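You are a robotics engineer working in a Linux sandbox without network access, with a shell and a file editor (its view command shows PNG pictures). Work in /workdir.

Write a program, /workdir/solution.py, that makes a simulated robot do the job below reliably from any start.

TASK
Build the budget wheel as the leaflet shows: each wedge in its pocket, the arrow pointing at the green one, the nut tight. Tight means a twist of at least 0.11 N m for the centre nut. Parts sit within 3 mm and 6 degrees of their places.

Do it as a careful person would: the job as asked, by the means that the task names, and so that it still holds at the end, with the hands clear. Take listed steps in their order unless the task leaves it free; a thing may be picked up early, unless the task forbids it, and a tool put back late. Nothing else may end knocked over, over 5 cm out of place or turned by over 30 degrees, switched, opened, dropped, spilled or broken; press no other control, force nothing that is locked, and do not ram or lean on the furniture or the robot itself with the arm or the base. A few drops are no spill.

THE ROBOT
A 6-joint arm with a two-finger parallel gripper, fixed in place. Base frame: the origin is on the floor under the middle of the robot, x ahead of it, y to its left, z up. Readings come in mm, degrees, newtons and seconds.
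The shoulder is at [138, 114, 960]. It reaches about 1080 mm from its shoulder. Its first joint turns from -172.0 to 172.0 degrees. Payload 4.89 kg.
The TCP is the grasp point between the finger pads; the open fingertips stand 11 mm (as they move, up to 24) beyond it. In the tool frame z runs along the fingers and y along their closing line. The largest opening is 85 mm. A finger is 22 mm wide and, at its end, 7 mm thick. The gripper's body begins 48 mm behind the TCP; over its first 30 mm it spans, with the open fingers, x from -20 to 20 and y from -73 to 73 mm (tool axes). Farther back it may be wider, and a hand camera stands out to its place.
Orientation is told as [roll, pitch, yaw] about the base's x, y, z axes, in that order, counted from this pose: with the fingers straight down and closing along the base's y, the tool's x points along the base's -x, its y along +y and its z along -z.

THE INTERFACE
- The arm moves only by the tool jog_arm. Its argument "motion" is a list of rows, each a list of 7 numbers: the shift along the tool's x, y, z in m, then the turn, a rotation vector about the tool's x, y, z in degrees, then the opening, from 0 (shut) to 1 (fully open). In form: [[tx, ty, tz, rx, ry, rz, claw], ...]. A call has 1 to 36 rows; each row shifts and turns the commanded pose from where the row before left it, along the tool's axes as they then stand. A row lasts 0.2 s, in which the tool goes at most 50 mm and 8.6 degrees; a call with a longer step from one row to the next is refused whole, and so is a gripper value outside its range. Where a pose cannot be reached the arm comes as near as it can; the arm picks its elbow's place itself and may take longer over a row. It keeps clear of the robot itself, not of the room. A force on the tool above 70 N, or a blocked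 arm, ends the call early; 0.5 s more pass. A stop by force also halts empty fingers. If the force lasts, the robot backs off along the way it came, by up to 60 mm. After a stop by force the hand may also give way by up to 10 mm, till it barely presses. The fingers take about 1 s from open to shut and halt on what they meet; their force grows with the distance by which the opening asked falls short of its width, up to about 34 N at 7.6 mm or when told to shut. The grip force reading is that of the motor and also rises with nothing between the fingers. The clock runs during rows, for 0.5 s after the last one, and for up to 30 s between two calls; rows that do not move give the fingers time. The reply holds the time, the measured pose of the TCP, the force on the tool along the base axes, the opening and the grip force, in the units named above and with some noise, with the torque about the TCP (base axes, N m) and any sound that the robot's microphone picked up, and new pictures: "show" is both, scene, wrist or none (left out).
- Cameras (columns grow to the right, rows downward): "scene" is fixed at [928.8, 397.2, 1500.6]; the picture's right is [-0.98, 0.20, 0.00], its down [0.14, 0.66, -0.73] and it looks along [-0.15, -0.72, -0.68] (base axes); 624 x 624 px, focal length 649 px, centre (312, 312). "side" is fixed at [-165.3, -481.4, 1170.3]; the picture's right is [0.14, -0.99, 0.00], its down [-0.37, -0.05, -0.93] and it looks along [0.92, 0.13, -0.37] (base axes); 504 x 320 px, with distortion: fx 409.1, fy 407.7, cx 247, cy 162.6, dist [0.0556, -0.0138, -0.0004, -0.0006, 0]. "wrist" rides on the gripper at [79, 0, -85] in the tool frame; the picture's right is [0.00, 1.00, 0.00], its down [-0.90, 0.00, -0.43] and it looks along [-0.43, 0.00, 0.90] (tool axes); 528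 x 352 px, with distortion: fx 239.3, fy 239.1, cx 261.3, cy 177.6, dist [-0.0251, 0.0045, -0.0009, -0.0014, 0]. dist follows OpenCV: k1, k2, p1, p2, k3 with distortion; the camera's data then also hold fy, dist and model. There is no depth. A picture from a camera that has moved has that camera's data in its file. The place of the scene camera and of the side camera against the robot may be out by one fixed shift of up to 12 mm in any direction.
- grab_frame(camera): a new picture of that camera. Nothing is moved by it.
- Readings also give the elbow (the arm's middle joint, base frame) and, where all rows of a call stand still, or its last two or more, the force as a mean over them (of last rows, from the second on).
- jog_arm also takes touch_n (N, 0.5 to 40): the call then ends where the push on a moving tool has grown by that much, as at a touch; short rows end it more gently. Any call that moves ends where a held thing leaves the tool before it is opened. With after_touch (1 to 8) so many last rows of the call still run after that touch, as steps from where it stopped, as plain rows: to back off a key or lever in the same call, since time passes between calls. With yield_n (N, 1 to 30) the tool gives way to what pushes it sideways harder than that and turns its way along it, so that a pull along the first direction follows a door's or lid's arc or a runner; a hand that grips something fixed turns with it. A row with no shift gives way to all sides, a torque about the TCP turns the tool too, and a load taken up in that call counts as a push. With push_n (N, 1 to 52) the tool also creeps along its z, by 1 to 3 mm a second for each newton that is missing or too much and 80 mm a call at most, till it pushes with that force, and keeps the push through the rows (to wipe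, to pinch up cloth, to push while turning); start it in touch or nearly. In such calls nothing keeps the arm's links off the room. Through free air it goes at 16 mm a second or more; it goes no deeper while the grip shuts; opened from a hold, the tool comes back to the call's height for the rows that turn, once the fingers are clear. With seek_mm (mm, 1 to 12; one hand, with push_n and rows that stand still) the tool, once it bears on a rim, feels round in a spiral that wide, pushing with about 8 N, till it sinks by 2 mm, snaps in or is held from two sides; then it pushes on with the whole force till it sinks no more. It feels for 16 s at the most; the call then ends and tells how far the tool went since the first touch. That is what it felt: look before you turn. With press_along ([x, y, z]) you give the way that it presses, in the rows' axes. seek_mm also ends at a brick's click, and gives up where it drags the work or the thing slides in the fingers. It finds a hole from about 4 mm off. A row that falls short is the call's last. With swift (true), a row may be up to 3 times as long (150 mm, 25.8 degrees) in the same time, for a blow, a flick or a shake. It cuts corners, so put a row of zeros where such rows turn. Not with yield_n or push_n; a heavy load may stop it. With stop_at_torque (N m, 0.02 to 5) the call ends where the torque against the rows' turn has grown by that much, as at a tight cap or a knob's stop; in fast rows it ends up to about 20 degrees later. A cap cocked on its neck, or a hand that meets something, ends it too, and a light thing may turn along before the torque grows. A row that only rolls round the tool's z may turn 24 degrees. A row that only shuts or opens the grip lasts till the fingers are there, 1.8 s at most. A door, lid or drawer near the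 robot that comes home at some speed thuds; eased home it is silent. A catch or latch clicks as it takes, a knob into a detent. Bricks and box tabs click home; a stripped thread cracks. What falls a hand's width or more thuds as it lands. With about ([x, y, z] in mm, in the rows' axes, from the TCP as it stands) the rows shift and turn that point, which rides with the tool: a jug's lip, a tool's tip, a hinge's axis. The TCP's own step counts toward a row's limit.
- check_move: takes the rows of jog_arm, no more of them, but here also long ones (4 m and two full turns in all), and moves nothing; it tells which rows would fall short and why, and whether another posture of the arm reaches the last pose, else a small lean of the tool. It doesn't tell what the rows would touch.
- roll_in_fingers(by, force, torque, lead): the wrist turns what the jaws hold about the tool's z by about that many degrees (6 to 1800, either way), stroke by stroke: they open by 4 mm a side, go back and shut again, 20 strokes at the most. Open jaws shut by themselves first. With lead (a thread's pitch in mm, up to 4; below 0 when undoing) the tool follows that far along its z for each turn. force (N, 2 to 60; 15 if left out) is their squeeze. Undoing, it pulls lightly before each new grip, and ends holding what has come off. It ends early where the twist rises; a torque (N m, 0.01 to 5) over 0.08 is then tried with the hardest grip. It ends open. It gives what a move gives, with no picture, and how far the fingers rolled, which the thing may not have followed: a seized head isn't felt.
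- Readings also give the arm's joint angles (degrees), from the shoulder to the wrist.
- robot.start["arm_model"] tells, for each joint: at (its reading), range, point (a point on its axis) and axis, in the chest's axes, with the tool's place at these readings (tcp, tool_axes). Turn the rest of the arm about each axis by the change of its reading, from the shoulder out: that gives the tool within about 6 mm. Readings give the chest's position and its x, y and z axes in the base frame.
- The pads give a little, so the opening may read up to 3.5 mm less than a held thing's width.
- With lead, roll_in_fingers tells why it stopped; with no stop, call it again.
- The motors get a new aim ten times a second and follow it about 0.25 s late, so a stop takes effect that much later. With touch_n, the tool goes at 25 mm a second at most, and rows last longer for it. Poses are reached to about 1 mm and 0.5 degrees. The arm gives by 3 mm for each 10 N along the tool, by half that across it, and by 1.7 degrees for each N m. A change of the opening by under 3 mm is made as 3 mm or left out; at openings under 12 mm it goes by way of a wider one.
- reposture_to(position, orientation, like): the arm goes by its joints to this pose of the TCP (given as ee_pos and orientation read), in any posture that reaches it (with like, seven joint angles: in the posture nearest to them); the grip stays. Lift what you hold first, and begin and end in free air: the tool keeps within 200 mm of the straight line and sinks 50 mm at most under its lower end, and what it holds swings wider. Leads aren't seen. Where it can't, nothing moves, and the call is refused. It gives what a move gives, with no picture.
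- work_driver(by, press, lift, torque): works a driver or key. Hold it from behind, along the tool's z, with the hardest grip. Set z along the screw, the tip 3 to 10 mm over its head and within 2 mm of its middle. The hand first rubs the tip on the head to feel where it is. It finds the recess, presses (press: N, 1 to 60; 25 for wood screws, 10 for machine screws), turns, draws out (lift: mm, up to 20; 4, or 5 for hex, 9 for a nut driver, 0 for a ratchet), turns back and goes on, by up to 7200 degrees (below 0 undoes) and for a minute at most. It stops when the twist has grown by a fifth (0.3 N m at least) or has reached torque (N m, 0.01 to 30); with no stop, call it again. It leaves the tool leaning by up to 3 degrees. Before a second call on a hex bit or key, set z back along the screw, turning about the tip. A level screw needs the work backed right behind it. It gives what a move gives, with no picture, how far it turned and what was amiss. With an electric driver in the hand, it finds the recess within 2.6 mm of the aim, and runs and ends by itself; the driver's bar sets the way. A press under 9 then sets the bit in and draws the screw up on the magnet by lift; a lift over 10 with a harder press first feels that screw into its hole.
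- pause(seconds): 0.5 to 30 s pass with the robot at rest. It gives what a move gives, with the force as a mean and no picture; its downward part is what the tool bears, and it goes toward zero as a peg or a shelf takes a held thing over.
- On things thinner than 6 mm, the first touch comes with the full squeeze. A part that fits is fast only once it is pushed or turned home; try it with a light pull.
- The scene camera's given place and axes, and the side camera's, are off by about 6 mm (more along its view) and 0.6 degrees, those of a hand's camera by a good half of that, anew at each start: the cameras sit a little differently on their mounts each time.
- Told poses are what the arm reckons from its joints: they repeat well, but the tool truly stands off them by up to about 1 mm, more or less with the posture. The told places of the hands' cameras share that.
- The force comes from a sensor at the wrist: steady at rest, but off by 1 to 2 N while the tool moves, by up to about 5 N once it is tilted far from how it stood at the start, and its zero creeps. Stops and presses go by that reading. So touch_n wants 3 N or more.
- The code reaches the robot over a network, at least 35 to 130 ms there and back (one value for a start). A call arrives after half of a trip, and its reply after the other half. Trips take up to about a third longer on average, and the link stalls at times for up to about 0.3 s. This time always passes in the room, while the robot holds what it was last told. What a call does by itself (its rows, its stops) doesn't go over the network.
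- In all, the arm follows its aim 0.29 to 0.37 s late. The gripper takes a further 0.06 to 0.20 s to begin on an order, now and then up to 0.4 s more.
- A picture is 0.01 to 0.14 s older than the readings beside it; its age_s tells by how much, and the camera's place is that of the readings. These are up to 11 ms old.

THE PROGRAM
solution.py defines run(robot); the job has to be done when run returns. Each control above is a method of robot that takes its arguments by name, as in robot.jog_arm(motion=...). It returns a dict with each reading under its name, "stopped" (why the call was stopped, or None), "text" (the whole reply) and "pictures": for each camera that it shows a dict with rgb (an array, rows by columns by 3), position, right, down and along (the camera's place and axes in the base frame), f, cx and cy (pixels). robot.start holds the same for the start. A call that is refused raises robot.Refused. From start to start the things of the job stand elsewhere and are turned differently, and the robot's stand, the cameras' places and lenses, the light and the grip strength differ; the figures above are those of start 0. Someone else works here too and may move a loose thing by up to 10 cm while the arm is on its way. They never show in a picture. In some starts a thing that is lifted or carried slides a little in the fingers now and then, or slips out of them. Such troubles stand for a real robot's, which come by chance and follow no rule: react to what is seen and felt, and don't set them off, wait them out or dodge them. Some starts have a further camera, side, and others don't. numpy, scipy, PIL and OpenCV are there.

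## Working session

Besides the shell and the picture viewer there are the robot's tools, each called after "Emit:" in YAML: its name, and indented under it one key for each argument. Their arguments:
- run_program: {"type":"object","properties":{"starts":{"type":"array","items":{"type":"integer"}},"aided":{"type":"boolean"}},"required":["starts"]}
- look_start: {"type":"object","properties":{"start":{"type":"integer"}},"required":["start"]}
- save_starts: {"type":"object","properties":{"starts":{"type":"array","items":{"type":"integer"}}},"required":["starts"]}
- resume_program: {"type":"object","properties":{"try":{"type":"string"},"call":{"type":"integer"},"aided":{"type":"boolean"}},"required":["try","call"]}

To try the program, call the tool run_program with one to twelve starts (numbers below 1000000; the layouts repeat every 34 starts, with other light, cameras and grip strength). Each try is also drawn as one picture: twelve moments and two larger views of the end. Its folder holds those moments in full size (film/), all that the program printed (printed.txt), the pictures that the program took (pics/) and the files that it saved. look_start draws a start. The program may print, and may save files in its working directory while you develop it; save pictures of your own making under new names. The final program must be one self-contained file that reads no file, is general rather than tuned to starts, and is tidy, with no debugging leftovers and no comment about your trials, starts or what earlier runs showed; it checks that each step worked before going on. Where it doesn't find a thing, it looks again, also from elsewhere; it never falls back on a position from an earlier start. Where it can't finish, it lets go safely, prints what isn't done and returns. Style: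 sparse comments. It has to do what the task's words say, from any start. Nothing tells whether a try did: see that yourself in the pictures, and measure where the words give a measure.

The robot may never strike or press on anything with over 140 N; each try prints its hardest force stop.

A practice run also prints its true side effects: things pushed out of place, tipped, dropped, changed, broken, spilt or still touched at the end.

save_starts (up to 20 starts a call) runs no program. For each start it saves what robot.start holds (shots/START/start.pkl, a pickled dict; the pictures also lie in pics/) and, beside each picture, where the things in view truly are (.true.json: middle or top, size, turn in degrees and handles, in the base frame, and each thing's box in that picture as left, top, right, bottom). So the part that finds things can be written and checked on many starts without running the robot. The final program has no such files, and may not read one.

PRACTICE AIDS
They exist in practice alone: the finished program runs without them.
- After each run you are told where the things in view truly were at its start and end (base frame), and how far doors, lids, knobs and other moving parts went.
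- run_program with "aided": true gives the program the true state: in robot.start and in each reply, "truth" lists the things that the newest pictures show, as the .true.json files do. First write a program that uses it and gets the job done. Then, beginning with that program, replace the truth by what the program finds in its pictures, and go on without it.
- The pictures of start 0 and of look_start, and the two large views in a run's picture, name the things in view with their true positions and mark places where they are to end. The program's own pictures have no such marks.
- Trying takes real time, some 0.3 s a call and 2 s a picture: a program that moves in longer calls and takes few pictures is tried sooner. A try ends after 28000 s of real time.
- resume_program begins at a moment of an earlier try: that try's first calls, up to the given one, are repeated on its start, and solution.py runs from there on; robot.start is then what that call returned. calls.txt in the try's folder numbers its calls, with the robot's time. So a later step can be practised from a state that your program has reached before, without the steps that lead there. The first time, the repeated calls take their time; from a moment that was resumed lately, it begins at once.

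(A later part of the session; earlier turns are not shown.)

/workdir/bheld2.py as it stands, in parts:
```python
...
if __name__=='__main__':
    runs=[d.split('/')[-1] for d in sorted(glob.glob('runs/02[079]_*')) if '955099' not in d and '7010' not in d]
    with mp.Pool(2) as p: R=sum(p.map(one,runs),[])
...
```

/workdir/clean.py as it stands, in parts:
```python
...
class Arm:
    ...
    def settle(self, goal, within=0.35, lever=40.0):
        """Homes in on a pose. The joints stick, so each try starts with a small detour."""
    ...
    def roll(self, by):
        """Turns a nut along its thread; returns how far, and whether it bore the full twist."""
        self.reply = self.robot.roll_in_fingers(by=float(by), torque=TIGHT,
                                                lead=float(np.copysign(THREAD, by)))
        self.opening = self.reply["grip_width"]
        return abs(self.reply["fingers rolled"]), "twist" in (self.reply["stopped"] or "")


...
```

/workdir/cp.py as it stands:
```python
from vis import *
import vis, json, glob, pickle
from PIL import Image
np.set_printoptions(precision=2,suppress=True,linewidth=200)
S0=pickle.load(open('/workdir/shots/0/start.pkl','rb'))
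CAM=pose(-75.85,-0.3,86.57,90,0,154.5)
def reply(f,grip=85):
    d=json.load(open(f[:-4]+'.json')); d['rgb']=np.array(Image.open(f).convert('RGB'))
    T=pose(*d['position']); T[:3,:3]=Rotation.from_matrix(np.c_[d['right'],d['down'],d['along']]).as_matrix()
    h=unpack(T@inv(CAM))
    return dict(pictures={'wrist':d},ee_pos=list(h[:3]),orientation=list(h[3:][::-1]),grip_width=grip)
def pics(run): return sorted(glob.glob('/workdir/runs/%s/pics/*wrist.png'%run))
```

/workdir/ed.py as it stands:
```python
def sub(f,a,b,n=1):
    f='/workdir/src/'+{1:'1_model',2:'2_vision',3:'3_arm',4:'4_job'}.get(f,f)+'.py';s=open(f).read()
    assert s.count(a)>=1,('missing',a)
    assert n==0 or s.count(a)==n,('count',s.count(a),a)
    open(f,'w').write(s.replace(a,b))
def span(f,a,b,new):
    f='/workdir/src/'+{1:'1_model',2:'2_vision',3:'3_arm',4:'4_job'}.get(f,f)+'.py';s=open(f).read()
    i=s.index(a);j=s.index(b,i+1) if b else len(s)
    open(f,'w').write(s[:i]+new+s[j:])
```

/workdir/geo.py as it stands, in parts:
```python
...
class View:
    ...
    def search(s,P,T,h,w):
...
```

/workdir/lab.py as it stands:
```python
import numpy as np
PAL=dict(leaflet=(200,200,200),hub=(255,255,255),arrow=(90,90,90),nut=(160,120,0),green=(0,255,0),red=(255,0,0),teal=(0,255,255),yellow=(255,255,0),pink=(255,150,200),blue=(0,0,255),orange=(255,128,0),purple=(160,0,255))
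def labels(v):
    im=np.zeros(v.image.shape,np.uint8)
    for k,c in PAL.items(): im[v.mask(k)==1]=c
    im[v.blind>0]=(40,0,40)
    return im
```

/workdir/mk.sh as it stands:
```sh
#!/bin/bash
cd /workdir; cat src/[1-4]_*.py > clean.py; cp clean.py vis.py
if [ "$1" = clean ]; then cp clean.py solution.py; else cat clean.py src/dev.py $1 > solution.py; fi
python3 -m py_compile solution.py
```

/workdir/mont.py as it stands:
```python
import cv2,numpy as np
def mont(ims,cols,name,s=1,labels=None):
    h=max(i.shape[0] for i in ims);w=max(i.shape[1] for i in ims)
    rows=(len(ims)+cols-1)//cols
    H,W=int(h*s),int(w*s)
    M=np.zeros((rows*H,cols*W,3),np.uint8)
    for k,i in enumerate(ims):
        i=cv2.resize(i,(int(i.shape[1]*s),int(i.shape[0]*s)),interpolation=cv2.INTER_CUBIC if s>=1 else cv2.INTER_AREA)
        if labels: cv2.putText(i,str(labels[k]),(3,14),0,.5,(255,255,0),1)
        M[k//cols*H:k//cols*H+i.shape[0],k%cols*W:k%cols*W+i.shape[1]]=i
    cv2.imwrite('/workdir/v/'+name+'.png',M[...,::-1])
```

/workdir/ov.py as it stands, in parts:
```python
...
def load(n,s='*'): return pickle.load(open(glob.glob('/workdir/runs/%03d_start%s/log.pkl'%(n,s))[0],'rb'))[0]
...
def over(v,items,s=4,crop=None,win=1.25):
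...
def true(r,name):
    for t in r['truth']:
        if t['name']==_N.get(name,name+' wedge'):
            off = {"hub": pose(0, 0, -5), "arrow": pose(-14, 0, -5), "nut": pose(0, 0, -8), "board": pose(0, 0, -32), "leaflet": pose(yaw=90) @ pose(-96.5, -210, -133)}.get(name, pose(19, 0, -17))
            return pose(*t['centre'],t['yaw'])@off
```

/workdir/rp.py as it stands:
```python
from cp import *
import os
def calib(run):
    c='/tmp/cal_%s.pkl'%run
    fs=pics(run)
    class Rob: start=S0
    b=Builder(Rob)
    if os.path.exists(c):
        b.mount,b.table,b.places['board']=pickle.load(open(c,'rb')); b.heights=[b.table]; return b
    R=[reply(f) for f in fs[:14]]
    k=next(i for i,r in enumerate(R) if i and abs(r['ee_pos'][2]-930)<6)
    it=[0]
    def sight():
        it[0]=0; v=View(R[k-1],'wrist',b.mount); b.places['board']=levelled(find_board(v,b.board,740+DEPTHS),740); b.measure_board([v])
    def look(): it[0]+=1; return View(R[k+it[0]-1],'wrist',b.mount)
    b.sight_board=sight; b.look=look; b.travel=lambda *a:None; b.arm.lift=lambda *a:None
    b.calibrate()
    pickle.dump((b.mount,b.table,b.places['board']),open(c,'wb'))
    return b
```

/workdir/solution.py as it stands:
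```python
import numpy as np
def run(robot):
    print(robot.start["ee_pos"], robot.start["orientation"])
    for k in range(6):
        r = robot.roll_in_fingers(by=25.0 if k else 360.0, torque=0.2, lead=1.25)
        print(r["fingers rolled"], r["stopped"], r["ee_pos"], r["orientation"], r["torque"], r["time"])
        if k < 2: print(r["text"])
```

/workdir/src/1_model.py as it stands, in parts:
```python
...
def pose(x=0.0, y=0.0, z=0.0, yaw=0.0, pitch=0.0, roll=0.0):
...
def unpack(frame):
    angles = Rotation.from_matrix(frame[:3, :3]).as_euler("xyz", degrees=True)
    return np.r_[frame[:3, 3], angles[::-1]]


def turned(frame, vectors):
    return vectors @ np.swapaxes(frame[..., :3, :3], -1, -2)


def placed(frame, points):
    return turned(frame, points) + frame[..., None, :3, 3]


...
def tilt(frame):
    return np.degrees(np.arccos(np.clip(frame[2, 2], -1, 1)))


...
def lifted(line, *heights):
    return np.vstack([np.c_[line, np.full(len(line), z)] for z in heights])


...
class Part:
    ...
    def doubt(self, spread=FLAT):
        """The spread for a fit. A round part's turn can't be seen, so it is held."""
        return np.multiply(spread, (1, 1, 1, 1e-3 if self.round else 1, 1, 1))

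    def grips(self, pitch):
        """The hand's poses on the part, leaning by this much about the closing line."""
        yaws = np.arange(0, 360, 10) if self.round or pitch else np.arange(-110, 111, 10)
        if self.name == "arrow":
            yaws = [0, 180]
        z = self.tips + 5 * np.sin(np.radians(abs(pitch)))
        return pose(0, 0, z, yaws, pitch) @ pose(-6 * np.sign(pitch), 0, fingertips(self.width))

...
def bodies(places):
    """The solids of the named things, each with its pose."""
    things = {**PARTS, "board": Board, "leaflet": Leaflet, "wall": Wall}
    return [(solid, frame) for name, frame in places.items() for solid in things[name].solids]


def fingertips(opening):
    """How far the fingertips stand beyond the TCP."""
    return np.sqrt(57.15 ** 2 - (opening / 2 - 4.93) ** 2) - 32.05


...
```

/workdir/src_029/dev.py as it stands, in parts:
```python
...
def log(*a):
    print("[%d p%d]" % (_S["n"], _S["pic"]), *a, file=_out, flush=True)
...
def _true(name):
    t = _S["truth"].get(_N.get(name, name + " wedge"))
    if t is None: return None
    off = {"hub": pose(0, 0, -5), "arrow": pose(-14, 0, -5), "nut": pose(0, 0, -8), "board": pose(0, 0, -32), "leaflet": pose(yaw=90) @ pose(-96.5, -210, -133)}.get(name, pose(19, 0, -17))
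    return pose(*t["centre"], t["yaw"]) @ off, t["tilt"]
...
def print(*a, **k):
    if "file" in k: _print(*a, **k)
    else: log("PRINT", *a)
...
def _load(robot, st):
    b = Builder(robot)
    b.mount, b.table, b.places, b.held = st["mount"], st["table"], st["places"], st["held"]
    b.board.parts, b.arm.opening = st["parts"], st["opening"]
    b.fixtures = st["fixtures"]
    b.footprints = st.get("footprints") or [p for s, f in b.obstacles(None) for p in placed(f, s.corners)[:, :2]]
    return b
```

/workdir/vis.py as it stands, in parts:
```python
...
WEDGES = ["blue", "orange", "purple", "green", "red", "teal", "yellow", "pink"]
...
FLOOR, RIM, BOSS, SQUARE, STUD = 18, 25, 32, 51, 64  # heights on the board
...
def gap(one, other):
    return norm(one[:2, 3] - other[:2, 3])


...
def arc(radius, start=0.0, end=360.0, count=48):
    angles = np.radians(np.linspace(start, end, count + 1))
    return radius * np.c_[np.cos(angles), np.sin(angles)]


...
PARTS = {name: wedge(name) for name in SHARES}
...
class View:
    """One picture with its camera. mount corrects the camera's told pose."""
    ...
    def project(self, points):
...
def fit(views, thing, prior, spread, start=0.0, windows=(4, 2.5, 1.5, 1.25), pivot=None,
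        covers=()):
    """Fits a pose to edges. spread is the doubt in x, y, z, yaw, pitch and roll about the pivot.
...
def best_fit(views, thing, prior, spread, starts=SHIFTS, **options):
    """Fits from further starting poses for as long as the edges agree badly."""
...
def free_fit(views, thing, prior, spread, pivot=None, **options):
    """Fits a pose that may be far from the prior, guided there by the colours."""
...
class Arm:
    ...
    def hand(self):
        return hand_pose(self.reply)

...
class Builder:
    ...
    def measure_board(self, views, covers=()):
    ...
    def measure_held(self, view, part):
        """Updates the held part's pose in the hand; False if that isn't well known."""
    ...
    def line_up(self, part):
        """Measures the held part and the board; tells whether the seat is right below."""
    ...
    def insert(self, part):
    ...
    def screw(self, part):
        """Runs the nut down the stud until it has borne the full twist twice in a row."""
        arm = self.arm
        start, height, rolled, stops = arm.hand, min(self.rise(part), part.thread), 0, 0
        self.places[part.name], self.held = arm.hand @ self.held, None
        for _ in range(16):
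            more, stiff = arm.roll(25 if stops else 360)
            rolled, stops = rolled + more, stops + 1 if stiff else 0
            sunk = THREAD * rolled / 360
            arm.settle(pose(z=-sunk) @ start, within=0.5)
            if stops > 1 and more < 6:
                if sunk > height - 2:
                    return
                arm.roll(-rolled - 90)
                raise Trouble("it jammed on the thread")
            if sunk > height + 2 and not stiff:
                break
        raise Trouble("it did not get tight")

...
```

```bash
cd /workdir && cat clean.py > solution.py && cat >> solution.py <<'EOF'

def run(robot):
    arm = Arm(type("R", (), {"start": {**robot.start, "arm_model": _M}, "jog_arm": robot.jog_arm, "roll_in_fingers": robot.roll_in_fingers}))
    start = arm.hand
    for k in range(7):
        r = arm.roll(25 if k else 360)
        print(r, arm.reply["stopped"], arm.reply["strokes"], arm.reply["ee_pos"], arm.reply["orientation"])
        arm.settle(start, within=0.5)
        print("   ", arm.reply["ee_pos"], arm.reply["orientation"], arm.reply["time"])
EOF
./py - <<'EOF'
import pickle
m=pickle.load(open('shots/0/start.pkl','rb'))['arm_model']
open('solution.py','a').write('_M = %r\n'%m)
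EOF
```

```text
(no output)
```

Emit:
resume_program:
  try: "030_start512844"
  call: 351

```text
start 512844: the program ran to its end; ended at 917 s after 14 calls; force stops 0; side effects: none; picture: runs/032_start512844/film.png
truly, at the start (base frame, mm): round budget board middle [577.0, -315.0, 772.0], turned -138.0 degrees; blue wedge middle [489.0, -679.0, 757.0], turned -154.0 degrees; orange wedge middle [766.0, -133.0, 757.0], turned -140.0 degrees; purple wedge middle [369.0, -368.0, 757.0], turned -169.0 degrees; green wedge middle [336.0, -518.0, 757.0], turned -168.0 degrees; red wedge middle [872.0, 99.0, 757.0], turned -140.0 degrees; teal wedge middle [584.0, -576.0, 757.0], turned -64.0 degrees; yellow wedge middle [672.0, -61.0, 757.0], turned 54.0 degrees; pink wedge middle [212.0, -460.0, 757.0], turned 17.0 degrees; hub disc middle [814.0, -43.0, 745.0], turned 137.0 degrees; pointer arrow middle [459.0, -450.0, 745.0], turned -159.0 degrees; centre nut middle [704.0, -467.0, 748.0], turned 110.0 degrees; wheel leaflet middle [943.0, -201.0, 873.0], turned -135.0 degrees
truly, at the end (base frame, mm): round budget board middle [577.0, -315.0, 772.0], turned -138.0 degrees; blue wedge middle [611.0, -269.0, 775.0], turned 53.0 degrees; orange wedge middle [539.0, -273.0, 775.0], turned 132.0 degrees; purple wedge middle [520.0, -313.0, 775.0], turned 179.0 degrees; green wedge middle [534.0, -352.0, 775.0], turned -138.0 degrees; red wedge middle [575.0, -371.0, 775.0], turned -91.0 degrees; teal wedge middle [609.0, -361.0, 775.0], turned -55.0 degrees; yellow wedge middle [627.0, -341.0, 775.0], turned -28.0 degrees; pink wedge middle [632.0, -321.0, 775.0], turned -7.0 degrees; hub disc middle [577.0, -315.0, 777.0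], turned 103.0 degrees; pointer arrow middle [566.0, -324.0, 787.0], turned -138.0 degrees; centre nut middle [577.0, -315.0, 800.0], turned 112.0 degrees; wheel leaflet middle [943.0, -201.0, 873.0], turned -135.0 degrees
(0.0, True) the twist at the wrist rose to the torque asked for 2 [576.2, -314.8, 821.1] [0.7, 0.4, -51.4]
    [576.2, -314.7, 821.1] [1.2, 0.6, -44.3] 831.1
(7.0, True) the twist at the wrist rose to the torque asked for 2 [576.2, -314.8, 821.2] [0.6, 0.5, -53.9]
    [576.1, -314.8, 821.2] [1.2, 0.4, -44.0] 845.1
(7.0, True) the twist at the wrist rose to the torque asked for 2 [576.0, -314.6, 821.2] [0.7, 0.4, -53.9]
    [576.0, -314.9, 821.3] [1.2, 0.6, -44.1] 859.4
(7.0, True) the twist at the wrist rose to the torque asked for 2 [576.2, -314.8, 821.3] [0.6, 0.6, -54.6]
    [575.9, -314.8, 821.3] [1.4, 0.3, -43.9] 873.8
(7.0, True) the twist at the wrist rose to the torque asked for 2 [576.2, -314.8, 821.4] [0.6, 0.6, -55.3]
    [576.0, -314.8, 821.3] [1.1, 0.5, -44.1] 888.3
(7.0, True) the twist at the wrist rose to the torque asked for 2 [576.1, -314.8, 821.3] [0.8, 0.6, -54.4]
    [575.9, -314.8, 821.3] [1.3, 0.4, -44.1] 902.5
(7.0, True) the twist at the wrist rose to the torque asked for 2 [576.1, -314.7, 821.4] [0.7, 0.4, -54.8]
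    [576.1, -314.7, 821.4] [1.1, 0.6, -43.9] 916.9
```

```bash
cd /workdir && ./py - <<'EOF'
from ed import *
sub(4,'stops > 1 and more < 6','stops > 1 and more < 15')
EOF
./mk.sh clean; ./py - <<'EOF'
from rp import *
from ov import over
from mont import mont
run='030_start481726'
b=calib(run)
fs={int(f[-13:-10]):f for f in pics(run)}
for n in WEDGES+['hub']: b.board.parts[n]=PARTS[n].seat
part=PARTS['arrow']; ims=[]
b.held=inv(part.grips(0)[0])
for n in [311,314,329,337,350,359,365]:
    v=View(reply(fs[n],23),'wrist',b.mount)
    ok=b.measure_held(v,part)
    a=fit([v],part,v.hand@b.held,part.doubt((.1,.1,.1,.1,.1,.1)),windows=(1.25,))[1]
    b.measure_board([v],bodies({'arrow':v.hand@b.held}))
    print(n,ok,round(a,2),unpack(b.held),unpack(b.places['board'])[:4],unpack(inv(b.places['board'])@v.hand@b.held))
    im=over(v,[(part,v.hand@b.held)],4)
    for u in v.project(placed(b.places['board'],lifted(arc(3.3,count=16),STUD))): cv2.circle(im,tuple(np.int32((u+.5)*4)),1,(0,255,255),-1)
    ims.append((255*(im[160*4:290*4,215*4:315*4]/255.)**.6).astype(np.uint8))
mont(ims,4,'a')
# number of tries per run for hub, arrow and nut
for d in sorted(glob.glob('runs/02[079]_*')+glob.glob('runs/030_*')):
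    P=np.array([reply(f)['ee_pos'] for f in pics(d[5:])]); c=P[-1,:2]
    near=norm(P[:,:2]-c,axis=1)<10
    print([int((near&(abs(P[:,2]-z)<w)).sum()) for z,w in ((820,7),(836,1.7))],end=' ')
EOF
```

```text
311 True 0.91 [  2.79  -0.05 -28.44   0.12  -1.09   0.  ] [ 645.22 -426.79  740.06 -134.69] [ 1.88 -0.76 74.89  1.18 -1.34  0.08]
314 True 0.89 [  2.91  -0.04 -28.48   0.11  -1.06   0.01] [ 645.46 -426.74  739.87 -134.69] [ 0.64  0.13 53.65  0.27 -0.16  0.1 ]
329 True 0.91 [  2.92  -0.02 -28.61   0.24  -1.06  -0.01] [ 646.61 -425.2   739.78 -134.78] [ 0.51 -0.17 55.3   0.17 -0.04 -0.31]
337 True 0.91 [  2.99  -0.09 -28.68   0.29  -1.06  -0.  ] [ 647.14 -424.49  739.86 -134.8 ] [ 0.55 -0.32 54.61  0.1  -0.15  0.02]
350 True 0.86 [  3.01  -0.13 -28.74   0.24  -1.07   0.  ] [ 648.63 -422.91  739.89 -134.79] [ 0.55 -0.24 54.9   0.24 -0.12  0.42]
359 True 0.89 [  3.03  -0.12 -28.68   0.42  -1.16   0.  ] [ 648.97 -422.46  740.07 -134.8 ] [ 0.5  -0.24 54.91  0.19  0.06  0.14]
365 True 0.91 [  2.98  -0.04 -28.61   0.22  -1.22   0.01] [ 650.06 -421.81  739.86 -134.78] [ 0.44 -0.51 54.49  0.25  0.02 -0.2 ]
[2, 1] [2, 1] [2, 1] [2, 1] [2, 1] [2, 1] [2, 1] [0, 0] [2, 1] [10, 1] [2, 3] [2, 1] [0, 0] [2, 1] [2, 1] [2, 1] [2, 1] [2, 1] [2, 1] [2, 1] [3, 1] [2, 3] [2, 1] [2, 1] [2, 1] [2, 1] [2, 1] [2, 1] [2, 1] [3, 1] [2, 1] [2, 1] [2, 1] [2, 1] [2, 1] [2, 1] [2, 1] [2, 1] [2, 1] [7, 1] [2, 1] [3, 1] [2, 1] [2, 1] [2, 1] [2, 1] 
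```

View /workdir/v/a.png

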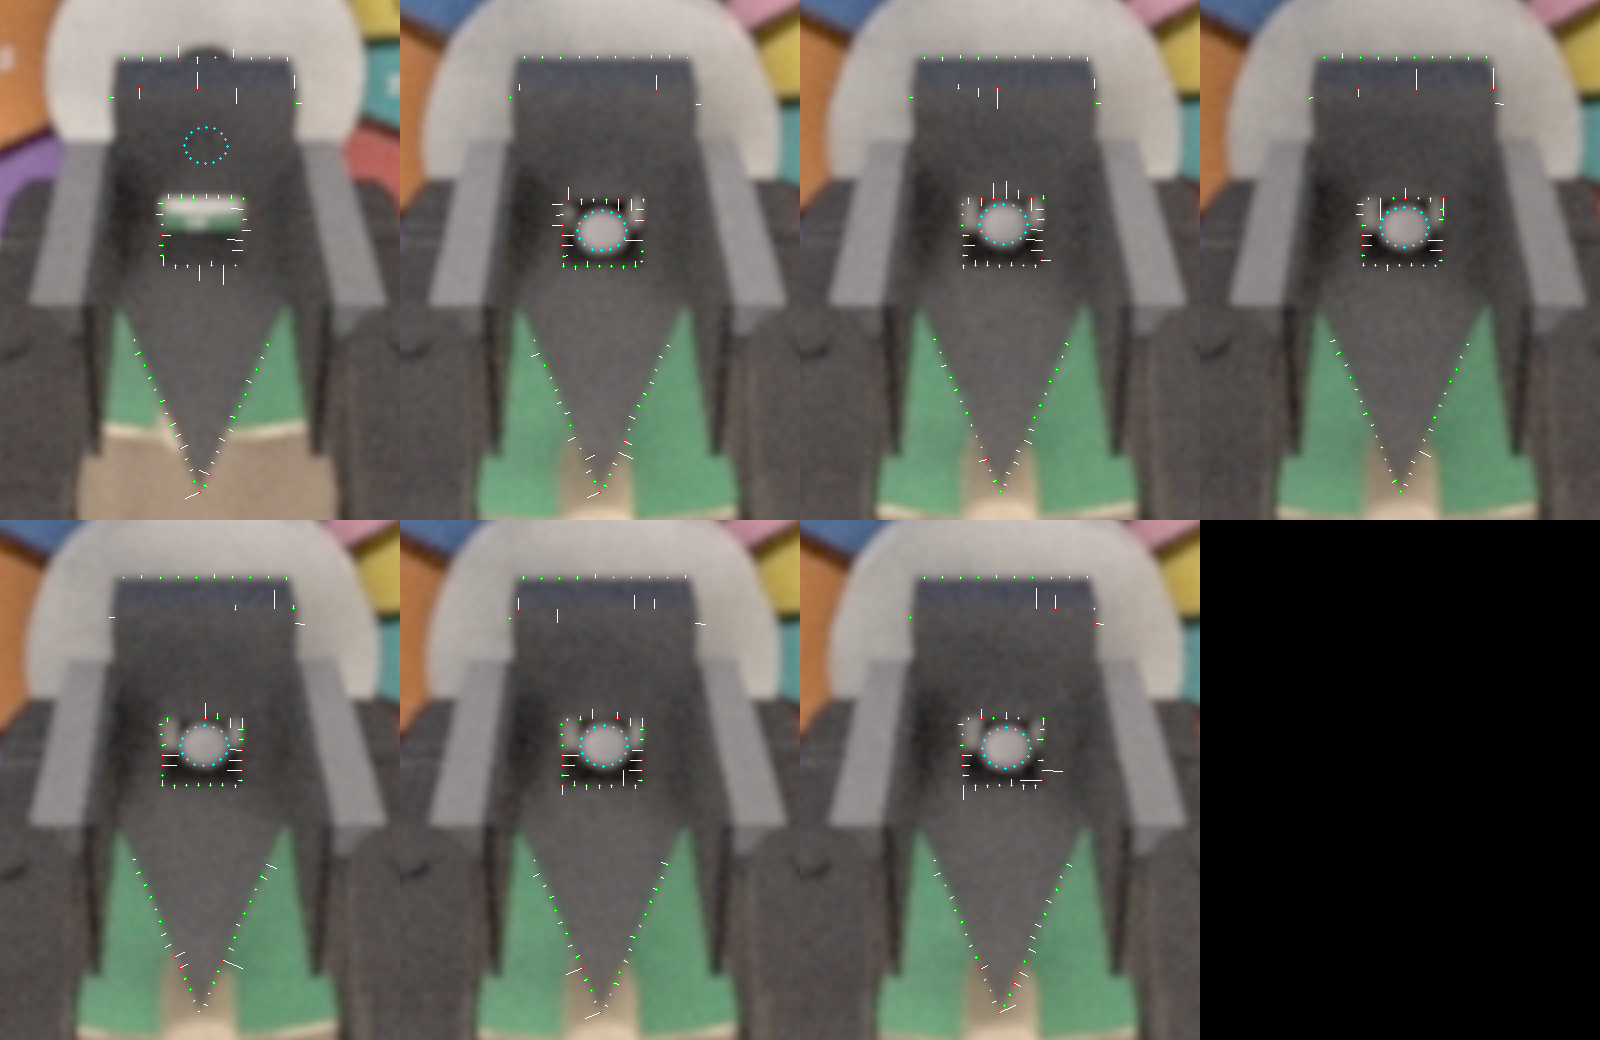

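```bash
cd /workdir && ./py - <<'EOF'
from rp import *
import base64
run='030_start481726'
fs=sorted(glob.glob('runs/%s/pics/*.png'%run))
print([f.split('/')[-1] for f in fs[:6]],len(fs))
C=[l.split() for l in open('runs/%s/calls.txt'%run)]
G=[c for c in C if c[-1]=='grab_frame']; print(len(G))
m=dict(zip([f.split('/')[-1][:3] for f in fs[::-1]],G[::-1]))
print(m['311'],m['314'],m['329'])
k=int(m['314'][0]); print([' '.join(c) for c in C[k-2:k+16]])
b=calib(run)
st=dict(mount=b.mount,table=b.table,places={'board':b.places['board']},held=pose(2.9,0,-28.5,0,-1),parts={n:PARTS[n].seat for n in WEDGES+['hub']},opening=0,fixtures={})
open('/tmp/extra.py','w').write('''
import base64
def _main(robot):
    b=_load(robot,pickle.loads(base64.b64decode(%r)))
    part=PARTS['arrow']
    _j=Arm.jog
    def jog(s,steps,**o):
        r=_j(s,steps,**o)
        v=b.look()
        f,a=fit([v],b.board,b.places['board'],(3,3,.6,2,.08,.08),covers=bodies({'arrow':v.hand@b.held}))
        log('jog',len(steps),o,bool(r),'board',unpack(inv(B0)@f)[:4],'arrow',unpack(inv(B0)@v.hand@b.held),'F',turned(inv(B0),np.array(s.reply['ft_force'])),'true',unpack(inv(_true('board')[0])@_true('arrow')[0])[:4])
        return r
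    b.held[0,3]=1.5
    log(b.line_up(part)); b.line_up(part); B0=b.places['board']
    Arm.jog=jog
    b.carry=lambda p:None
    b.insert(part)
'''%base64.b64encode(pickle.dumps(st)))
EOF
./mk.sh /tmp/extra.py
```

```text
['000_scene.png', '000_side.png', '000_wrist.png', '002_scene.png', '004_wrist.png', '007_wrist.png'] 110
107
['270', '537.7', 's', 'grab_frame'] ['273', '542.3', 's', 'grab_frame'] ['287', '561.0', 's', 'grab_frame']
['272 542.2 s jog_arm', '273 542.3 s grab_frame', '274 544.5 s jog_arm', '275 545.8 s jog_arm', '276 547.2 s jog_arm', '277 548.5 s jog_arm', '278 549.9 s jog_arm', '279 551.3 s jog_arm', '280 552.6 s jog_arm', '281 554.0 s jog_arm', '282 555.4 s jog_arm', '283 556.7 s jog_arm', '284 558.0 s jog_arm', '285 559.5 s jog_arm', '286 560.9 s jog_arm', '287 561.0 s grab_frame', '288 563.4 s jog_arm', '289 564.7 s jog_arm']
```

Emit:
resume_program:
  try: "030_start481726"
  call: 272
  aided: true

```text
start 481726: the program ran to its end; ended at 614 s after 89 calls; force stops 0; side effects: wheel pointer is still touched; picture: runs/033_start481726/film.png
truly, at the start (base frame, mm): round budget board middle [645.0, -427.0, 772.0], turned -135.0 degrees; blue wedge middle [583.0, -703.0, 757.0], turned 144.0 degrees; orange wedge middle [762.0, -246.0, 757.0], turned -105.0 degrees; purple wedge middle [417.0, -452.0, 757.0], turned -68.0 degrees; green wedge middle [397.0, -647.0, 757.0], turned 116.0 degrees; red wedge middle [808.0, -113.0, 757.0], turned -179.0 degrees; teal wedge middle [547.0, -581.0, 757.0], turned 9.0 degrees; yellow wedge middle [605.0, -246.0, 757.0], turned -123.0 degrees; pink wedge middle [354.0, -530.0, 757.0], turned 40.0 degrees; hub disc middle [886.0, -215.0, 745.0], turned -125.0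 degrees; pointer arrow middle [472.0, -533.0, 745.0], turned -132.0 degrees; centre nut middle [771.0, -543.0, 748.0], turned -142.0 degrees
truly, at the end (base frame, mm): round budget board middle [649.0, -422.0, 772.0], turned -135.0 degrees; blue wedge middle [681.0, -376.0, 775.0], turned 56.0 degrees; orange wedge middle [609.0, -383.0, 775.0], turned 135.0 degrees; purple wedge middle [593.0, -424.0, 775.0], turned -178.0 degrees; green wedge middle [610.0, -462.0, 775.0], turned -135.0 degrees; red wedge middle [651.0, -479.0, 775.0], turned -88.0 degrees; teal wedge middle [683.0, -466.0, 775.0], turned -52.0 degrees; yellow wedge middle [700.0, -447.0, 775.0], turned -25.0 degrees; pink wedge middle [706.0, -426.0, 775.0], turned -4.0 degrees; hub disc middle [649.0, -422.0, 777.0], turned -152.0 degrees; pointer arrow middle [640.0, -432.0, 790.0], turned -135.0 degrees; centre nut middle [771.0, -543.0, 748.0], turned -142.0 degrees; wheel leaflet middle [1000.0, -314.0, 873.0], turned -135.0 degrees
truly, parts that move: third window handle turns from 0 (shut) to 90 (open) degrees: 0 at the start, 0 to 0 on the way, 0 at the end
```

```bash
cd /workdir && cat runs/033_start481726/out.txt | cut -c1-230 | sed 's/  */ /g' | head -60
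```

```text
[1 p0] measure_held True [0.93] [ 2.58 -0.2 -28.48 0.21 -0.93 0.02] vs true [ 1.4 0.1 -3.5 0.6] tilt 1
[1 p0] measure_board True [0.83] [ 645.36 -426.57 739.94 -134.68]
[1 p0] True
[2 p1] measure_held True [0.93] [ 2.68 -0.29 -28.56 0.11 -0.93 0.02] vs true [ 1.5 -0. -2.6 0.5] tilt 1
[2 p1] measure_board True [0.82] [ 645.25 -426.57 739.86 -134.71]
[4 p2] jog 3 {'touch_n': 12} False board [ 0.06 0.33 0.05 -0.04] arrow [ 0.71 -0.03 54.34 0.02 -0.13 0.26] F [1.77 0.77 0.5 ] true [-1.27 0. 57. -0. ]
[6 p3] jog 3 {'touch_n': 12} False board [-0.15 0.29 -0.03 -0.06] arrow [ 0.68 -0.45 53.94 -0.08 0.08 -0.14] F [2.97 0.83 0.9 ] true [-1.27 0. 57. -0. ]
[8 p4] jog 3 {'touch_n': 12} False board [ 0.1 0.16 -0.05 -0.04] arrow [ 0.7 0.84 54.65 0.32 -0.22 -0.14] F [4.96 1.11 0.8 ] true [-1.27 1.41 57. -0. ]
[10 p5] jog 3 {'touch_n': 12} False board [ 0.05 0.17 -0.16 -0.04] arrow [ 0.65 0.46 54.34 -0.08 -0.13 0.26] F [4.61 1.89 1.4 ] true [-1.98 0.71 57. -0. ]
[12 p6] jog 3 {'touch_n': 12} False board [ 0.05 0.18 -0.04 -0.01] arrow [ 0.61 0.51 54.25 0.02 -0.33 0.05] F [6.58 1.45 2. ] true [-1.98 0.71 57. -0. ]
[14 p7] jog 3 {'touch_n': 12} False board [-0.5 0.29 0.18 0.01] arrow [ 0.12 -0. 54.23 0.12 0.07 0.16] F [6.37 1.52 2. ] true [-1.27 -0. 57. -0. ]
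[14 p7] settle 12 [ 0.15 -0.08 0.24 0.12 0.07 0.15]
[14 p7] rise 12.23 [ 0.12 -0. 12.23 0.12 0.07 0.16] [-3.4, -5.6, 2.0]
[16 p8] jog 10 {'touch_n': 4.0} True board [-0.87 0.06 0.17 0.01] arrow [-0.18 -0.21 52.64 0.12 -0.03 0.16] F [ 3.11 0.69 -0.7 ] true [-1.27 -0. 55. -0. ]
[16 p8] rise 10.64 [-0.18 -0.21 10.64 0.12 -0.03 0.16] [-1.7, -2.7, -0.7]
[16 p8] rise 10.64 [-0.18 -0.21 10.64 0.12 -0.03 0.16] [-1.7, -2.7, -0.7]
[18 p9] jog 9 {'touch_n': 4.0} True board [-1.25 -0.15 0.17 -0.06] arrow [-0.42 -0.54 52.44 0.12 -0.13 0.06] F [ 3.33 1.19 -0.1 ] true [-1.27 -0. 55. -0. ]
[18 p9] rise 10.44 [-0.42 -0.54 10.44 0.12 -0.13 0.06] [-1.5, -3.2, -0.1]
[20 p10] jog 2 {} False board [-1.8 0.03 0.04 -0.05] arrow [-1.28 -0.68 54.72 0.12 0.47 0.06] F [ 3.47 0.9 -0.8 ] true [-1.98 -0.71 57. -0. ]
[21 p11] measure_held True [0.93] [ 2.57 -0.02 -28.6 0.21 -1.03 0.03] vs true [ 1.5 0.2 -2.5 0.5] tilt 1
[21 p11] measure_board True [0.84] [ 646.57 -425.32 739.84 -134.77]
[23 p12] jog 3 {'touch_n': 12} False board [-2.13 -0.09 -0.05 -0.05] arrow [-1.49 0.14 55.17 0.03 0.58 -0.22] F [0.5 0.63 0.4 ] true [-1.27 1.41 58. -0. ]
[25 p13] jog 3 {'touch_n': 12} False board [-1.94 0.16 -0.01 -0.02] arrow [-1.47 0.41 54.19 -0.37 -0.02 -0.23] F [0.57 0.14 0.9 ] true [-1.98 0.71 57. -0. ]
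[27 p14] jog 3 {'touch_n': 12} False board [-1.99 0.05 0.1 -0.07] arrow [-1.13 -0.23 54.31 -0.08 -0.42 0.17] F [-0.21 0.64 0.6 ] true [-1.27 -0. 57. -0. ]
[29 p15] jog 3 {'touch_n': 12} False board [-2.1 0.06 -0.09 -0.05] arrow [-0.77 -0.01 53.69 -0.07 -0.02 -0.23] F [-0.07 0.35 0.9 ] true [-0.56 0.71 57. -0. ]
[29 p15] settle 8 [ 0.31 0.05 -0.28 -0.02 -0.05 -0.22]
[29 p15] rise 11.72 [ 1.02 -0.07 11.72 -0.01 -0.05 -0.22] [0.3, -0.2, 0.9]
[31 p16] jog 10 {'touch_n': 4.0} True board [-1.99 0.25 0.17 -0.02] arrow [-0.29 -0. 44.8 -0.07 -0.12 -0.23] F [1.27 0.42 0. ] true [-0.56 0.71 48. -0. ]
[31 p16] rise 2.82 [ 1.5 -0.06 2.82 -0.01 -0.15 -0.22] [-0.6, -1.2, 0.0]
[31 p16] rise 2.82 [ 1.5 -0.06 2.82 -0.01 -0.15 -0.22] [-0.6, -1.2, 0.0]
[33 p17] jog 4 {'touch_n': 4.0} True board [-2.11 0.25 0.26 -0.07] arrow [-0.36 -0.21 44.7 -0.07 -0.12 -0.23] F [ 0.99 0.7 -0.1 ] true [-0.56 0.71 48. -0. ]
[33 p17] rise 2.72 [ 1.43 -0.27 2.72 -0.01 -0.15 -0.22] [-0.2, -1.2, -0.1]
[35 p18] jog 4 {} False board [-2.71 0.02 0.03 -0.04] arrow [-2.21 0.55 54.99 -0.08 0.18 0.17] F [ 2.41 1.54 -0.7 ] true [-1.27 -0. 58. -0. ]
[36 p19] measure_held True [0.93] [ 2.56 -0.36 -28.65 0.22 -1.07 0.01] vs true [ 1.4 0.1 -3.2 0.2] tilt 1
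[36 p19] measure_board True [0.84] [ 647.16 -424.64 739.9 -134.74]
[38 p20] jog 3 {'touch_n': 12} False board [-2.51 0.15 -0.01 -0.01] arrow [-2.19 0.85 55.35 -0.07 -0.07 0.15] F [3.61 0.19 1. ] true [-1.98 0.71 58. -0. ]
[40 p21] jog 3 {'touch_n': 12} False board [-2.62 -0.02 0.01 -0.03] arrow [-2.21 0.4 54.55 0.13 -0.17 -0.05] F [6.44 1.73 2.3 ] true [-1.27 -0. 57. -0. ]
[42 p22] jog 3 {'touch_n': 12} False board [-3.19 -0.17 0.12 -0.04] arrow [-2.79 -0.55 54.54 -0.07 0.13 -0.25] F [5.95 2.09 2. ] true [-1.27 -0. 57. -0. ]
[44 p23] jog 3 {'touch_n': 12} False board [-3.65 -0.11 0.02 -0.04] arrow [-3.13 -0.19 53.75 -0.27 -0.17 0.05] F [6.86 0.18 2.6 ] true [-1.98 0.71 57. -0. ]
[44 p23] settle 8 [ 0.14 -0.24 -0.29 -0.24 -0.21 0.08]
[44 p23] rise 11.71 [-0.47 -0.21 11.71 -0.24 -0.21 0.07] [-4.7, -5.0, 2.6]
[46 p24] jog 10 {'touch_n': 4.0} True board [-4.15 0.05 0.41 -0.05] arrow [-3.52 -0.38 50.34 -0.27 0.03 -0.05] F [ 4.1 0.12 -0.9 ] true [-1.27 -0. 53. -0. ]
[46 p24] rise 8.3 [-0.85 -0.4 8.3 -0.24 -0.01 -0.03] [-2.8, -3.0, -0.9]
[46 p24] rise 8.3 [-0.85 -0.4 8.3 -0.24 -0.01 -0.03] [-2.8, -3.0, -0.9]
[48 p25] jog 7 {'touch_n': 4.0} True board [-4.51 -0.13 0.11 -0.06] arrow [-4.06 -0.82 49.84 -0.17 0.13 0.05] F [ 2.98 1.12 -0.7 ] true [-1.98 -0.71 53. -0. ]
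[48 p25] rise 7.8 [-1.39 -0.84 7.8 -0.14 0.09 0.07] [-1.3, -2.9, -0.7]
[50 p26] jog 3 {} False board [-5.04 -0.16 0.1 -0.08] arrow [-4.11 0.17 55.54 -0.17 0.23 0.05] F [0.22 0.64 0.5 ] true [-0.56 0.71 58. -0. ]
[51 p27] measure_held True [0.91] [ 2.81 0.01 -28.86 0.33 -1.02 -0. ] vs true [ 1.9 -0.3 -2.8 0.2] tilt 1
[51 p27] measure_board True [0.81] [ 648.69 -422.84 739.86 -134.78]
[53 p28] jog 3 {'touch_n': 12} False board [-5.11 -0.26 0.2 -0.04] arrow [-4.36 -0.08 54.53 0.34 0.28 0.04] F [0.78 0.77 0.8 ] true [-1.27 -0. 57. -0. ]
[55 p29] jog 3 {'touch_n': 12} False board [-5.3 -0.18 0.33 -0.1 ] arrow [-4.3 0.6 54.33 -0.26 0.18 0.04] F [1.84 1.12 0.9 ] true [-1.27 -0. 57. -0. ]
[57 p30] jog 3 {'touch_n': 12} False board [-5.36 -0.16 0.04 -0.11] arrow [-4.48 0.95 53.84 0.04 -0.02 0.14] F [2.48 0.91 1.4 ] true [-1.27 1.41 57. -0. ]
[59 p31] jog 3 {'touch_n': 12} False board [-5.13 -0.03 0.14 -0.1 ] arrow [-4.45 0.59 54.25 -0.16 -0.22 0.14] F [2.34 1.76 0.7 ] true [-1.27 -0. 58. -0. ]
[59 p31] settle 8 [ 0.13 0.01 0.24 -0.09 -0.26 0.14]
[59 p31] rise 12.25 [ 0.57 0.77 12.25 -0.09 -0.26 0.14] [-0.4, -2.9, 0.7]
[61 p32] jog 10 {'touch_n': 4.0} True board [-5.19 -0.18 0.09 -0.08] arrow [-4.33 0.8 53.45 -0.16 -0.32 0.14] F [0.92 0.63 0.5 ] true [-1.27 -0. 57. -0. ]
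[61 p32] rise 11.45 [ 0.69 0.98 11.45 -0.09 -0.36 0.14] [-0.2, -1.1, 0.5]
[61 p32] rise 11.45 [ 0.69 0.98 11.45 -0.09 -0.36 0.14] [-0.2, -1.1, 0.5]
[63 p33] jog 9 {'touch_n': 4.0} True board [-5.23 -0.05 0.26 -0.1 ] arrow [-4.54 0.6 51.83 -0.16 0.09 -0.26] F [ 0.85 0.28 -0.2 ] true [-1.27 -0. 55. -0. ]
[63 p33] rise 9.84 [ 0.49 0.79 9.84 -0.09 0.04 -0.26] [-0.4, -0.8, -0.2]
```

```bash
cd /workdir && ./py - <<'EOF'
import glob,re,numpy as np
n=0
for f in sorted(glob.glob('runs/0[0-2]*/out.txt')):
    a=None
    for l in open(f):
        m=re.search(r'(?:take|grasp|grasp_upright) (\w+) \[([^\]]*)\]',l)
        if m: name=m.group(1); a=np.array(m.group(2).split(),float)
        k=re.search(r'measure_held (\w+) (\[[^\]]*\]) \[([^\]]*)\](.*)',l)
        if k and a is not None:
            c=np.array(k.group(3).split(),float); d=c-a; n+=1
            if norm_:=np.linalg.norm(d[[0,2]])>1.3 or abs(d[4:]).max()>1.5 or eval(k.group(2))[0]<.72:
                print(f[5:-8],l[:l.index(']')+1],name,'yaw %.0f'%a[3],d.round(1),k.group(2),k.group(1),re.sub(' +',' ',k.group(4)))
            a=c
print(n)
EOF
```

```text
016_start17 [592 p211] hub yaw 100 [-1.2  0.2  0.2 -0.4 -2.6 11.4] [0.47, 0.96] True  vs true [-0.5 0.9 0.4 43.4] tilt 12
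016_start17 [617 p215] hub yaw 99 [0. 0. 0. 0. 0. 0.] [0.43, 0.53] False  vs true [-0.1 -0.6 -1. 45.4] tilt 13
016_start17 [640 p222] hub yaw 30 [-1.4 -0.1  0.4  0.8 12.1  6. ] [0.4, 0.99] True  vs true [-0.9 0.7 0. -6. ] tilt 14
016_start17 [644 p223] hub yaw 31 [0. 0. 0. 0. 0. 0.] [0.44, 0.51] False  vs true [-0.8 -0. -0.2 -8.2] tilt 11
017_start23 [116 p35] green yaw 100 [ 0.2  0.3 -4.6 -1.1  0.   1.3] [0.74, 0.96] True  vs true [-0.7 -0.9 -0.8 -0.8] tilt 1
017_start24 [48 p17] blue yaw 80 [-0.   0.3 -6.5  0.3  0.  -0.5] [0.6, 0.98] True  vs true [-0.6 -0.3 -0. 0. ] tilt 1
017_start24 [169 p49] teal yaw -80 [-2.4  0.7 -0.4 -0.7  0.   0.3] [0.68, 0.58] True  vs true [-1.5 -2.8 4.5 -0.2] tilt 2
017_start24 [175 p50] teal yaw -81 [ 2.2 -0.9 -5.1 -0.  -0.2 -0.5] [0.68, 0.95] True  vs true [-0.3 -1.1 0.1 -0.6] tilt 1
017_start26 [217 p64] hub yaw 10 [-0.3  0.1  6.2  0.   0.4  0. ] [0.42, 0.99] False  vs true [-0.4 -0.1 0.6 -5. ] tilt 0
017_start26 [302 p87] nut yaw 50 [ 6.1 -0.1 -9.4  0.1 -3.2 -3.7] [0.62, 0.95] False  vs true [ -5.9 1. -6.4 -144.8] tilt 0
017_start28 [124 p37] green yaw -80 [-1.7 -0.6 -4.3 -3.7 -1.4  7.5] [0.68, 0.76] True  vs true [ 0.9 -2.4 0.1 -3.6] tilt 1
017_start28 [127 p38] green yaw -84 [ 1.5  0.4 -0.6  2.8  0.6 -6.6] [0.73, 0.92] True  vs true [ 0.5 -2.7 -1.3 0.2] tilt 7
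018_start10 [160 p47] red yaw 80 [  0.5   0.4 -11.8   0.6  -0.7  -2. ] [0.51, 0.92] True  vs true [ 0.6 -0.3 1.1 0.4] tilt 1
018_start29 [103 p33] green yaw 60 [ 1.8  0.3 -5.2  2.  -1.9 -3.2] [0.67, 0.99] True  vs true [ 0.2 -1.9 0.2 0.6] tilt 3
018_start29 [155 p45] teal yaw -80 [ 1.  -0.2 -2.5 -0.6 -0.3  1.8] [0.73, 0.92] True  vs true [-0.7 -0.1 -0.1 -0.2] tilt 1
018_start31 [77 p27] purple yaw -80 [ 0.  -0.4 -8.4 -1.2 -0.3  0.1] [0.52, 0.93] True  vs true [-0.4 0.7 -0.3 -0.5] tilt 0
018_start32 [296 p79] nut yaw -80 [ 4.9 -0.5 -5.2 -0.  -0.3  2.5] [0.83, 0.95] False  vs true [ 4.4 2.3 -5.4 -73.1] tilt 0
018_start33 [116 p35] green yaw 90 [-0.6  1.  -2.2 -0.3 -0.9  0.6] [0.77, 0.96] True  vs true [ 1. 0.2 -0.6 0.4] tilt 1
018_start33 [171 p49] teal yaw 100 [ 0.2  1.2 -5.1 -1.8 -1.   2.2] [0.73, 0.95] True  vs true [ 1. -1.3 -0.8 -0.4] tilt 2
021_start60331 [49 p17] blue yaw -70 [ 0.8 -0.2 -0.6  3.8 -1.2  2.4] [0.85, 0.97] True  vs true [ 0.7 0.8 0.4 -0.1] tilt 3
021_start60331 [72 p23] orange yaw 80 [ 0.6  0.4 -5.   0.1 -0.3 -0.8] [0.62, 0.98] True  vs true [-0.5 -0.9 -0.1 -1.1] tilt 0
021_start60331 [269 p80] arrow yaw -180 [ 5.100e+00 -2.000e-01 -6.300e+00  3.579e+02  2.400e+00  1.000e-01] [0.81, 0.93] True  vs true [-5.4 -0.1 -6.7 -1.4] tilt 0
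021_start9023 [117 p39] orange yaw 100 [-2.2  0.3 -5.   0.5 -0.9 -1.6] [0.72, 0.81] True  vs true [0.6 2.6 2.5 1.1] tilt 0
021_start9023 [126 p40] orange yaw 101 [ 2.9 -0.1 -1.6  0.8  0.5 -4.6] [0.87, 0.88] True  vs true [-0.5 0.3 0.6 1.9] tilt 3
021_start9023 [131 p41] orange yaw 102 [ 3.5  0.2  0.4 -1.   0.5 -3.8] [0.74, 0.92] True  vs true [-0.3 -0.7 0.4 1. ] tilt 3
021_start9023 [253 p70] yellow yaw -80 [ 0.2 -0.8 -4.7 -1.3 -0.5  0. ] [0.66, 0.84] True  vs true [-0.3 0.5 0.4 0.3] tilt 2
026_start1 [98 p27] yellow yaw -100 [ -0.2  -0.9 -11.2   0.9  -0.7   0. ] [0.57, 0.95] True  vs true [ 0.7 -0.2 1. 0. ] tilt 2
623
```

```bash
cd /workdir && cat > bheld3.py <<'EOF'
from ov import *
import multiprocessing as mp, sys
def mh(held,view,part,lx):
    expected = view.hand @ pose(y=-held[1, 3]) @ held
    pads = view.hand @ pose(z=6 - fingertips(part.width))
    firm = part.doubt((1.5, 0.4, 0.4, 3, 0.3, 0.3))
    f0, a0 = best_fit([view], part, expected, firm, pivot=pads)
    slid = gap(f0, expected) > 1.5
    if not (slid or a0 < 0.85): return None
    out=[(f0,a0,slid)]
    for x in lx:
        other, more = free_fit([view], part, expected, part.doubt((x, 0.4, 5, 6, 8, 0.5)), pads)
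        out.append((other,more,more > a0 + (-0.05 if slid else 0.1)))
    return out
def one(f):
    try: L=pickle.load(open(f,'rb'))[0]
    except Exception: return []
    out=[]
    for i,(st,r) in enumerate(L):
        if st.get('held') is None or 'truth' not in r or not any(c.startswith('insert') for c in st.get('ctx',[])): continue
        name=st['ctx'][-1].split(':')[1]; part=PARTS[name]; T=true(r,name)
        if T is None: continue
        v=View(r,'wrist',st['mount'])
        res=mh(st['held'],v,part,(3,1,.5))
        if res is None: continue
        s='%s p%d %s'%(f[5:-8],i,name)
        for fr,a,acc in res:
            e=turned(inv(v.hand),placed(fr,part.middle[None])[0]-placed(T,part.middle[None])[0])
            s+=' | %.2f%s %4.1f %4.1f t%2.0f'%(a,'*' if acc else ' ',e[0],e[2],tilt(fr))
        out.append((any(x[2] for x in res),s))
    return out
if __name__=='__main__':
    with mp.Pool(2) as p: R=sum(p.map(one,sorted(glob.glob('runs/01[78]_*/log.pkl')+glob.glob('runs/02[1-8]_*/log.pkl'))),[])
    print(len(R)); print('\n'.join(s for a,s in R if a))
EOF
./py bheld3.py
```

```text
38
017_start23 p35 green | 0.73  -0.2  3.9 t 1 | 0.95*  1.3 -0.8 t 2 | 0.95*  1.1 -0.6 t 2 | 0.99*  1.0 -0.4 t 2
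017_start24 p17 blue | 0.59  -0.5  6.2 t 0 | 0.97*  0.1 -0.1 t 1 | 0.97*  0.1 -0.1 t 0 | 0.98*  0.1 -0.1 t 1
017_start24 p49 teal | 0.75* -3.0  4.1 t 1 | 0.95* -0.4 -0.7 t 1 | 0.95* -0.4 -0.6 t 1 | 0.95* -0.4 -0.6 t 1
017_start24 p50 teal | 0.65  -3.4  4.9 t 1 | 0.95* -1.0  0.1 t 0 | 0.95* -1.2  0.4 t 0 | 0.86* -1.9  1.5 t 1
017_start26 p64 hub | 0.42*  2.6 -5.1 t 1 | 0.99* -0.2  0.6 t 1 | 0.99* -0.2  0.6 t 1 | 0.51* -1.1 -2.9 t12
017_start26 p87 nut | 0.68* -2.2  2.7 t 0 | 0.95*  4.0 -5.6 t 5 | 0.83*  0.9 -1.5 t 1 | 0.90*  0.1 -0.3 t 0
017_start28 p37 green | 0.67* -2.0  4.2 t 1 | 0.73* -3.3 -0.4 t 8 | 0.97* -0.5 -1.3 t 1 | 0.95* -0.4 -1.4 t 1
017_start28 p38 green | 0.73* -1.8 -1.0 t 1 | 0.91* -0.9 -1.3 t 7 | 0.78* -3.0 -0.9 t 1 | 0.76* -3.1 -0.9 t 1
018_start10 p47 red | 0.54* -4.0 12.4 t 1 | 0.93* -0.1  0.9 t 2 | 0.93* -0.1  0.9 t 2 | 0.91* -0.0  0.8 t 3
018_start29 p33 green | 0.73  -0.9  5.2 t 1 | 1.00*  1.0 -0.2 t 4 | 1.00*  0.9 -0.2 t 4 | 1.00*  0.9 -0.1 t 4
018_start29 p45 teal | 0.74  -1.6  2.0 t 0 | 0.93* -0.6 -0.0 t 2 | 0.93* -0.6 -0.0 t 2 | 0.94* -0.7  0.1 t 2
018_start31 p27 purple | 0.58*  3.1  8.1 t 0 | 0.91*  0.9 -0.5 t 0 | 0.93*  0.8 -0.4 t 0 | 0.94*  0.8 -0.4 t 0
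018_start33 p35 green | 0.76* -0.8  0.4 t 1 | 0.96*  0.0 -0.9 t 1 | 0.96*  0.0 -0.9 t 1 | 0.95*  0.1 -1.0 t 1
018_start33 p49 teal | 0.74  -0.6  4.4 t 0 | 0.61  -1.4 -2.1 t 6 | 0.93*  1.4 -0.8 t 2 | 0.93*  1.2 -0.4 t 2
018_start33 p50 teal | 0.92*  1.0 -0.9 t 0 | 0.52  -2.5 -0.8 t 1 | 0.95*  0.9 -0.7 t 1 | 0.92*  1.2 -1.1 t 1
021_start60331 p17 blue | 0.85   0.3  0.4 t 1 | 0.96*  0.3 -0.1 t 3 | 0.99*  0.3 -0.1 t 3 | 0.99*  0.4 -0.1 t 3
021_start60331 p23 orange | 0.62  -0.9  4.6 t 1 | 0.96*  0.4 -0.1 t 1 | 0.98*  0.4 -0.1 t 1 | 0.98*  0.3 -0.1 t 1
021_start60331 p80 arrow | 0.79   0.4 -0.6 t 0 | 0.91*  4.6 -6.5 t 2 | 0.81   2.1 -2.8 t 0 | 0.76   1.2  3.7 t 9
021_start9023 p39 orange | 0.69  -1.8  7.5 t 0 | 0.79  -2.9  1.3 t 4 | 0.84* -1.8  1.8 t 1 | 0.86* -0.7  1.1 t 1
021_start9023 p40 orange | 0.84*  0.1  1.9 t 0 | 0.86* -0.8  1.1 t 3 | 0.84* -1.2  0.6 t 6 | 0.87* -1.2  0.2 t 7
021_start9023 p41 orange | 0.74*  0.8  0.4 t 0 | 0.95*  0.0  0.6 t 3 | 0.92* -0.1  0.8 t 3 | 0.96* -0.4  1.0 t 3
021_start9023 p70 yellow | 0.68* -1.7  5.0 t 0 | 0.88*  0.9 -0.5 t 1 | 0.88*  0.6  0.0 t 1 | 0.88*  0.3  0.4 t 1
026_start1 p27 yellow | 0.58   1.2 12.1 t 0 | 0.95* -0.1  0.6 t 1 | 0.94* -0.1  0.6 t 1 | 0.97* -0.1  0.5 t 1
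```

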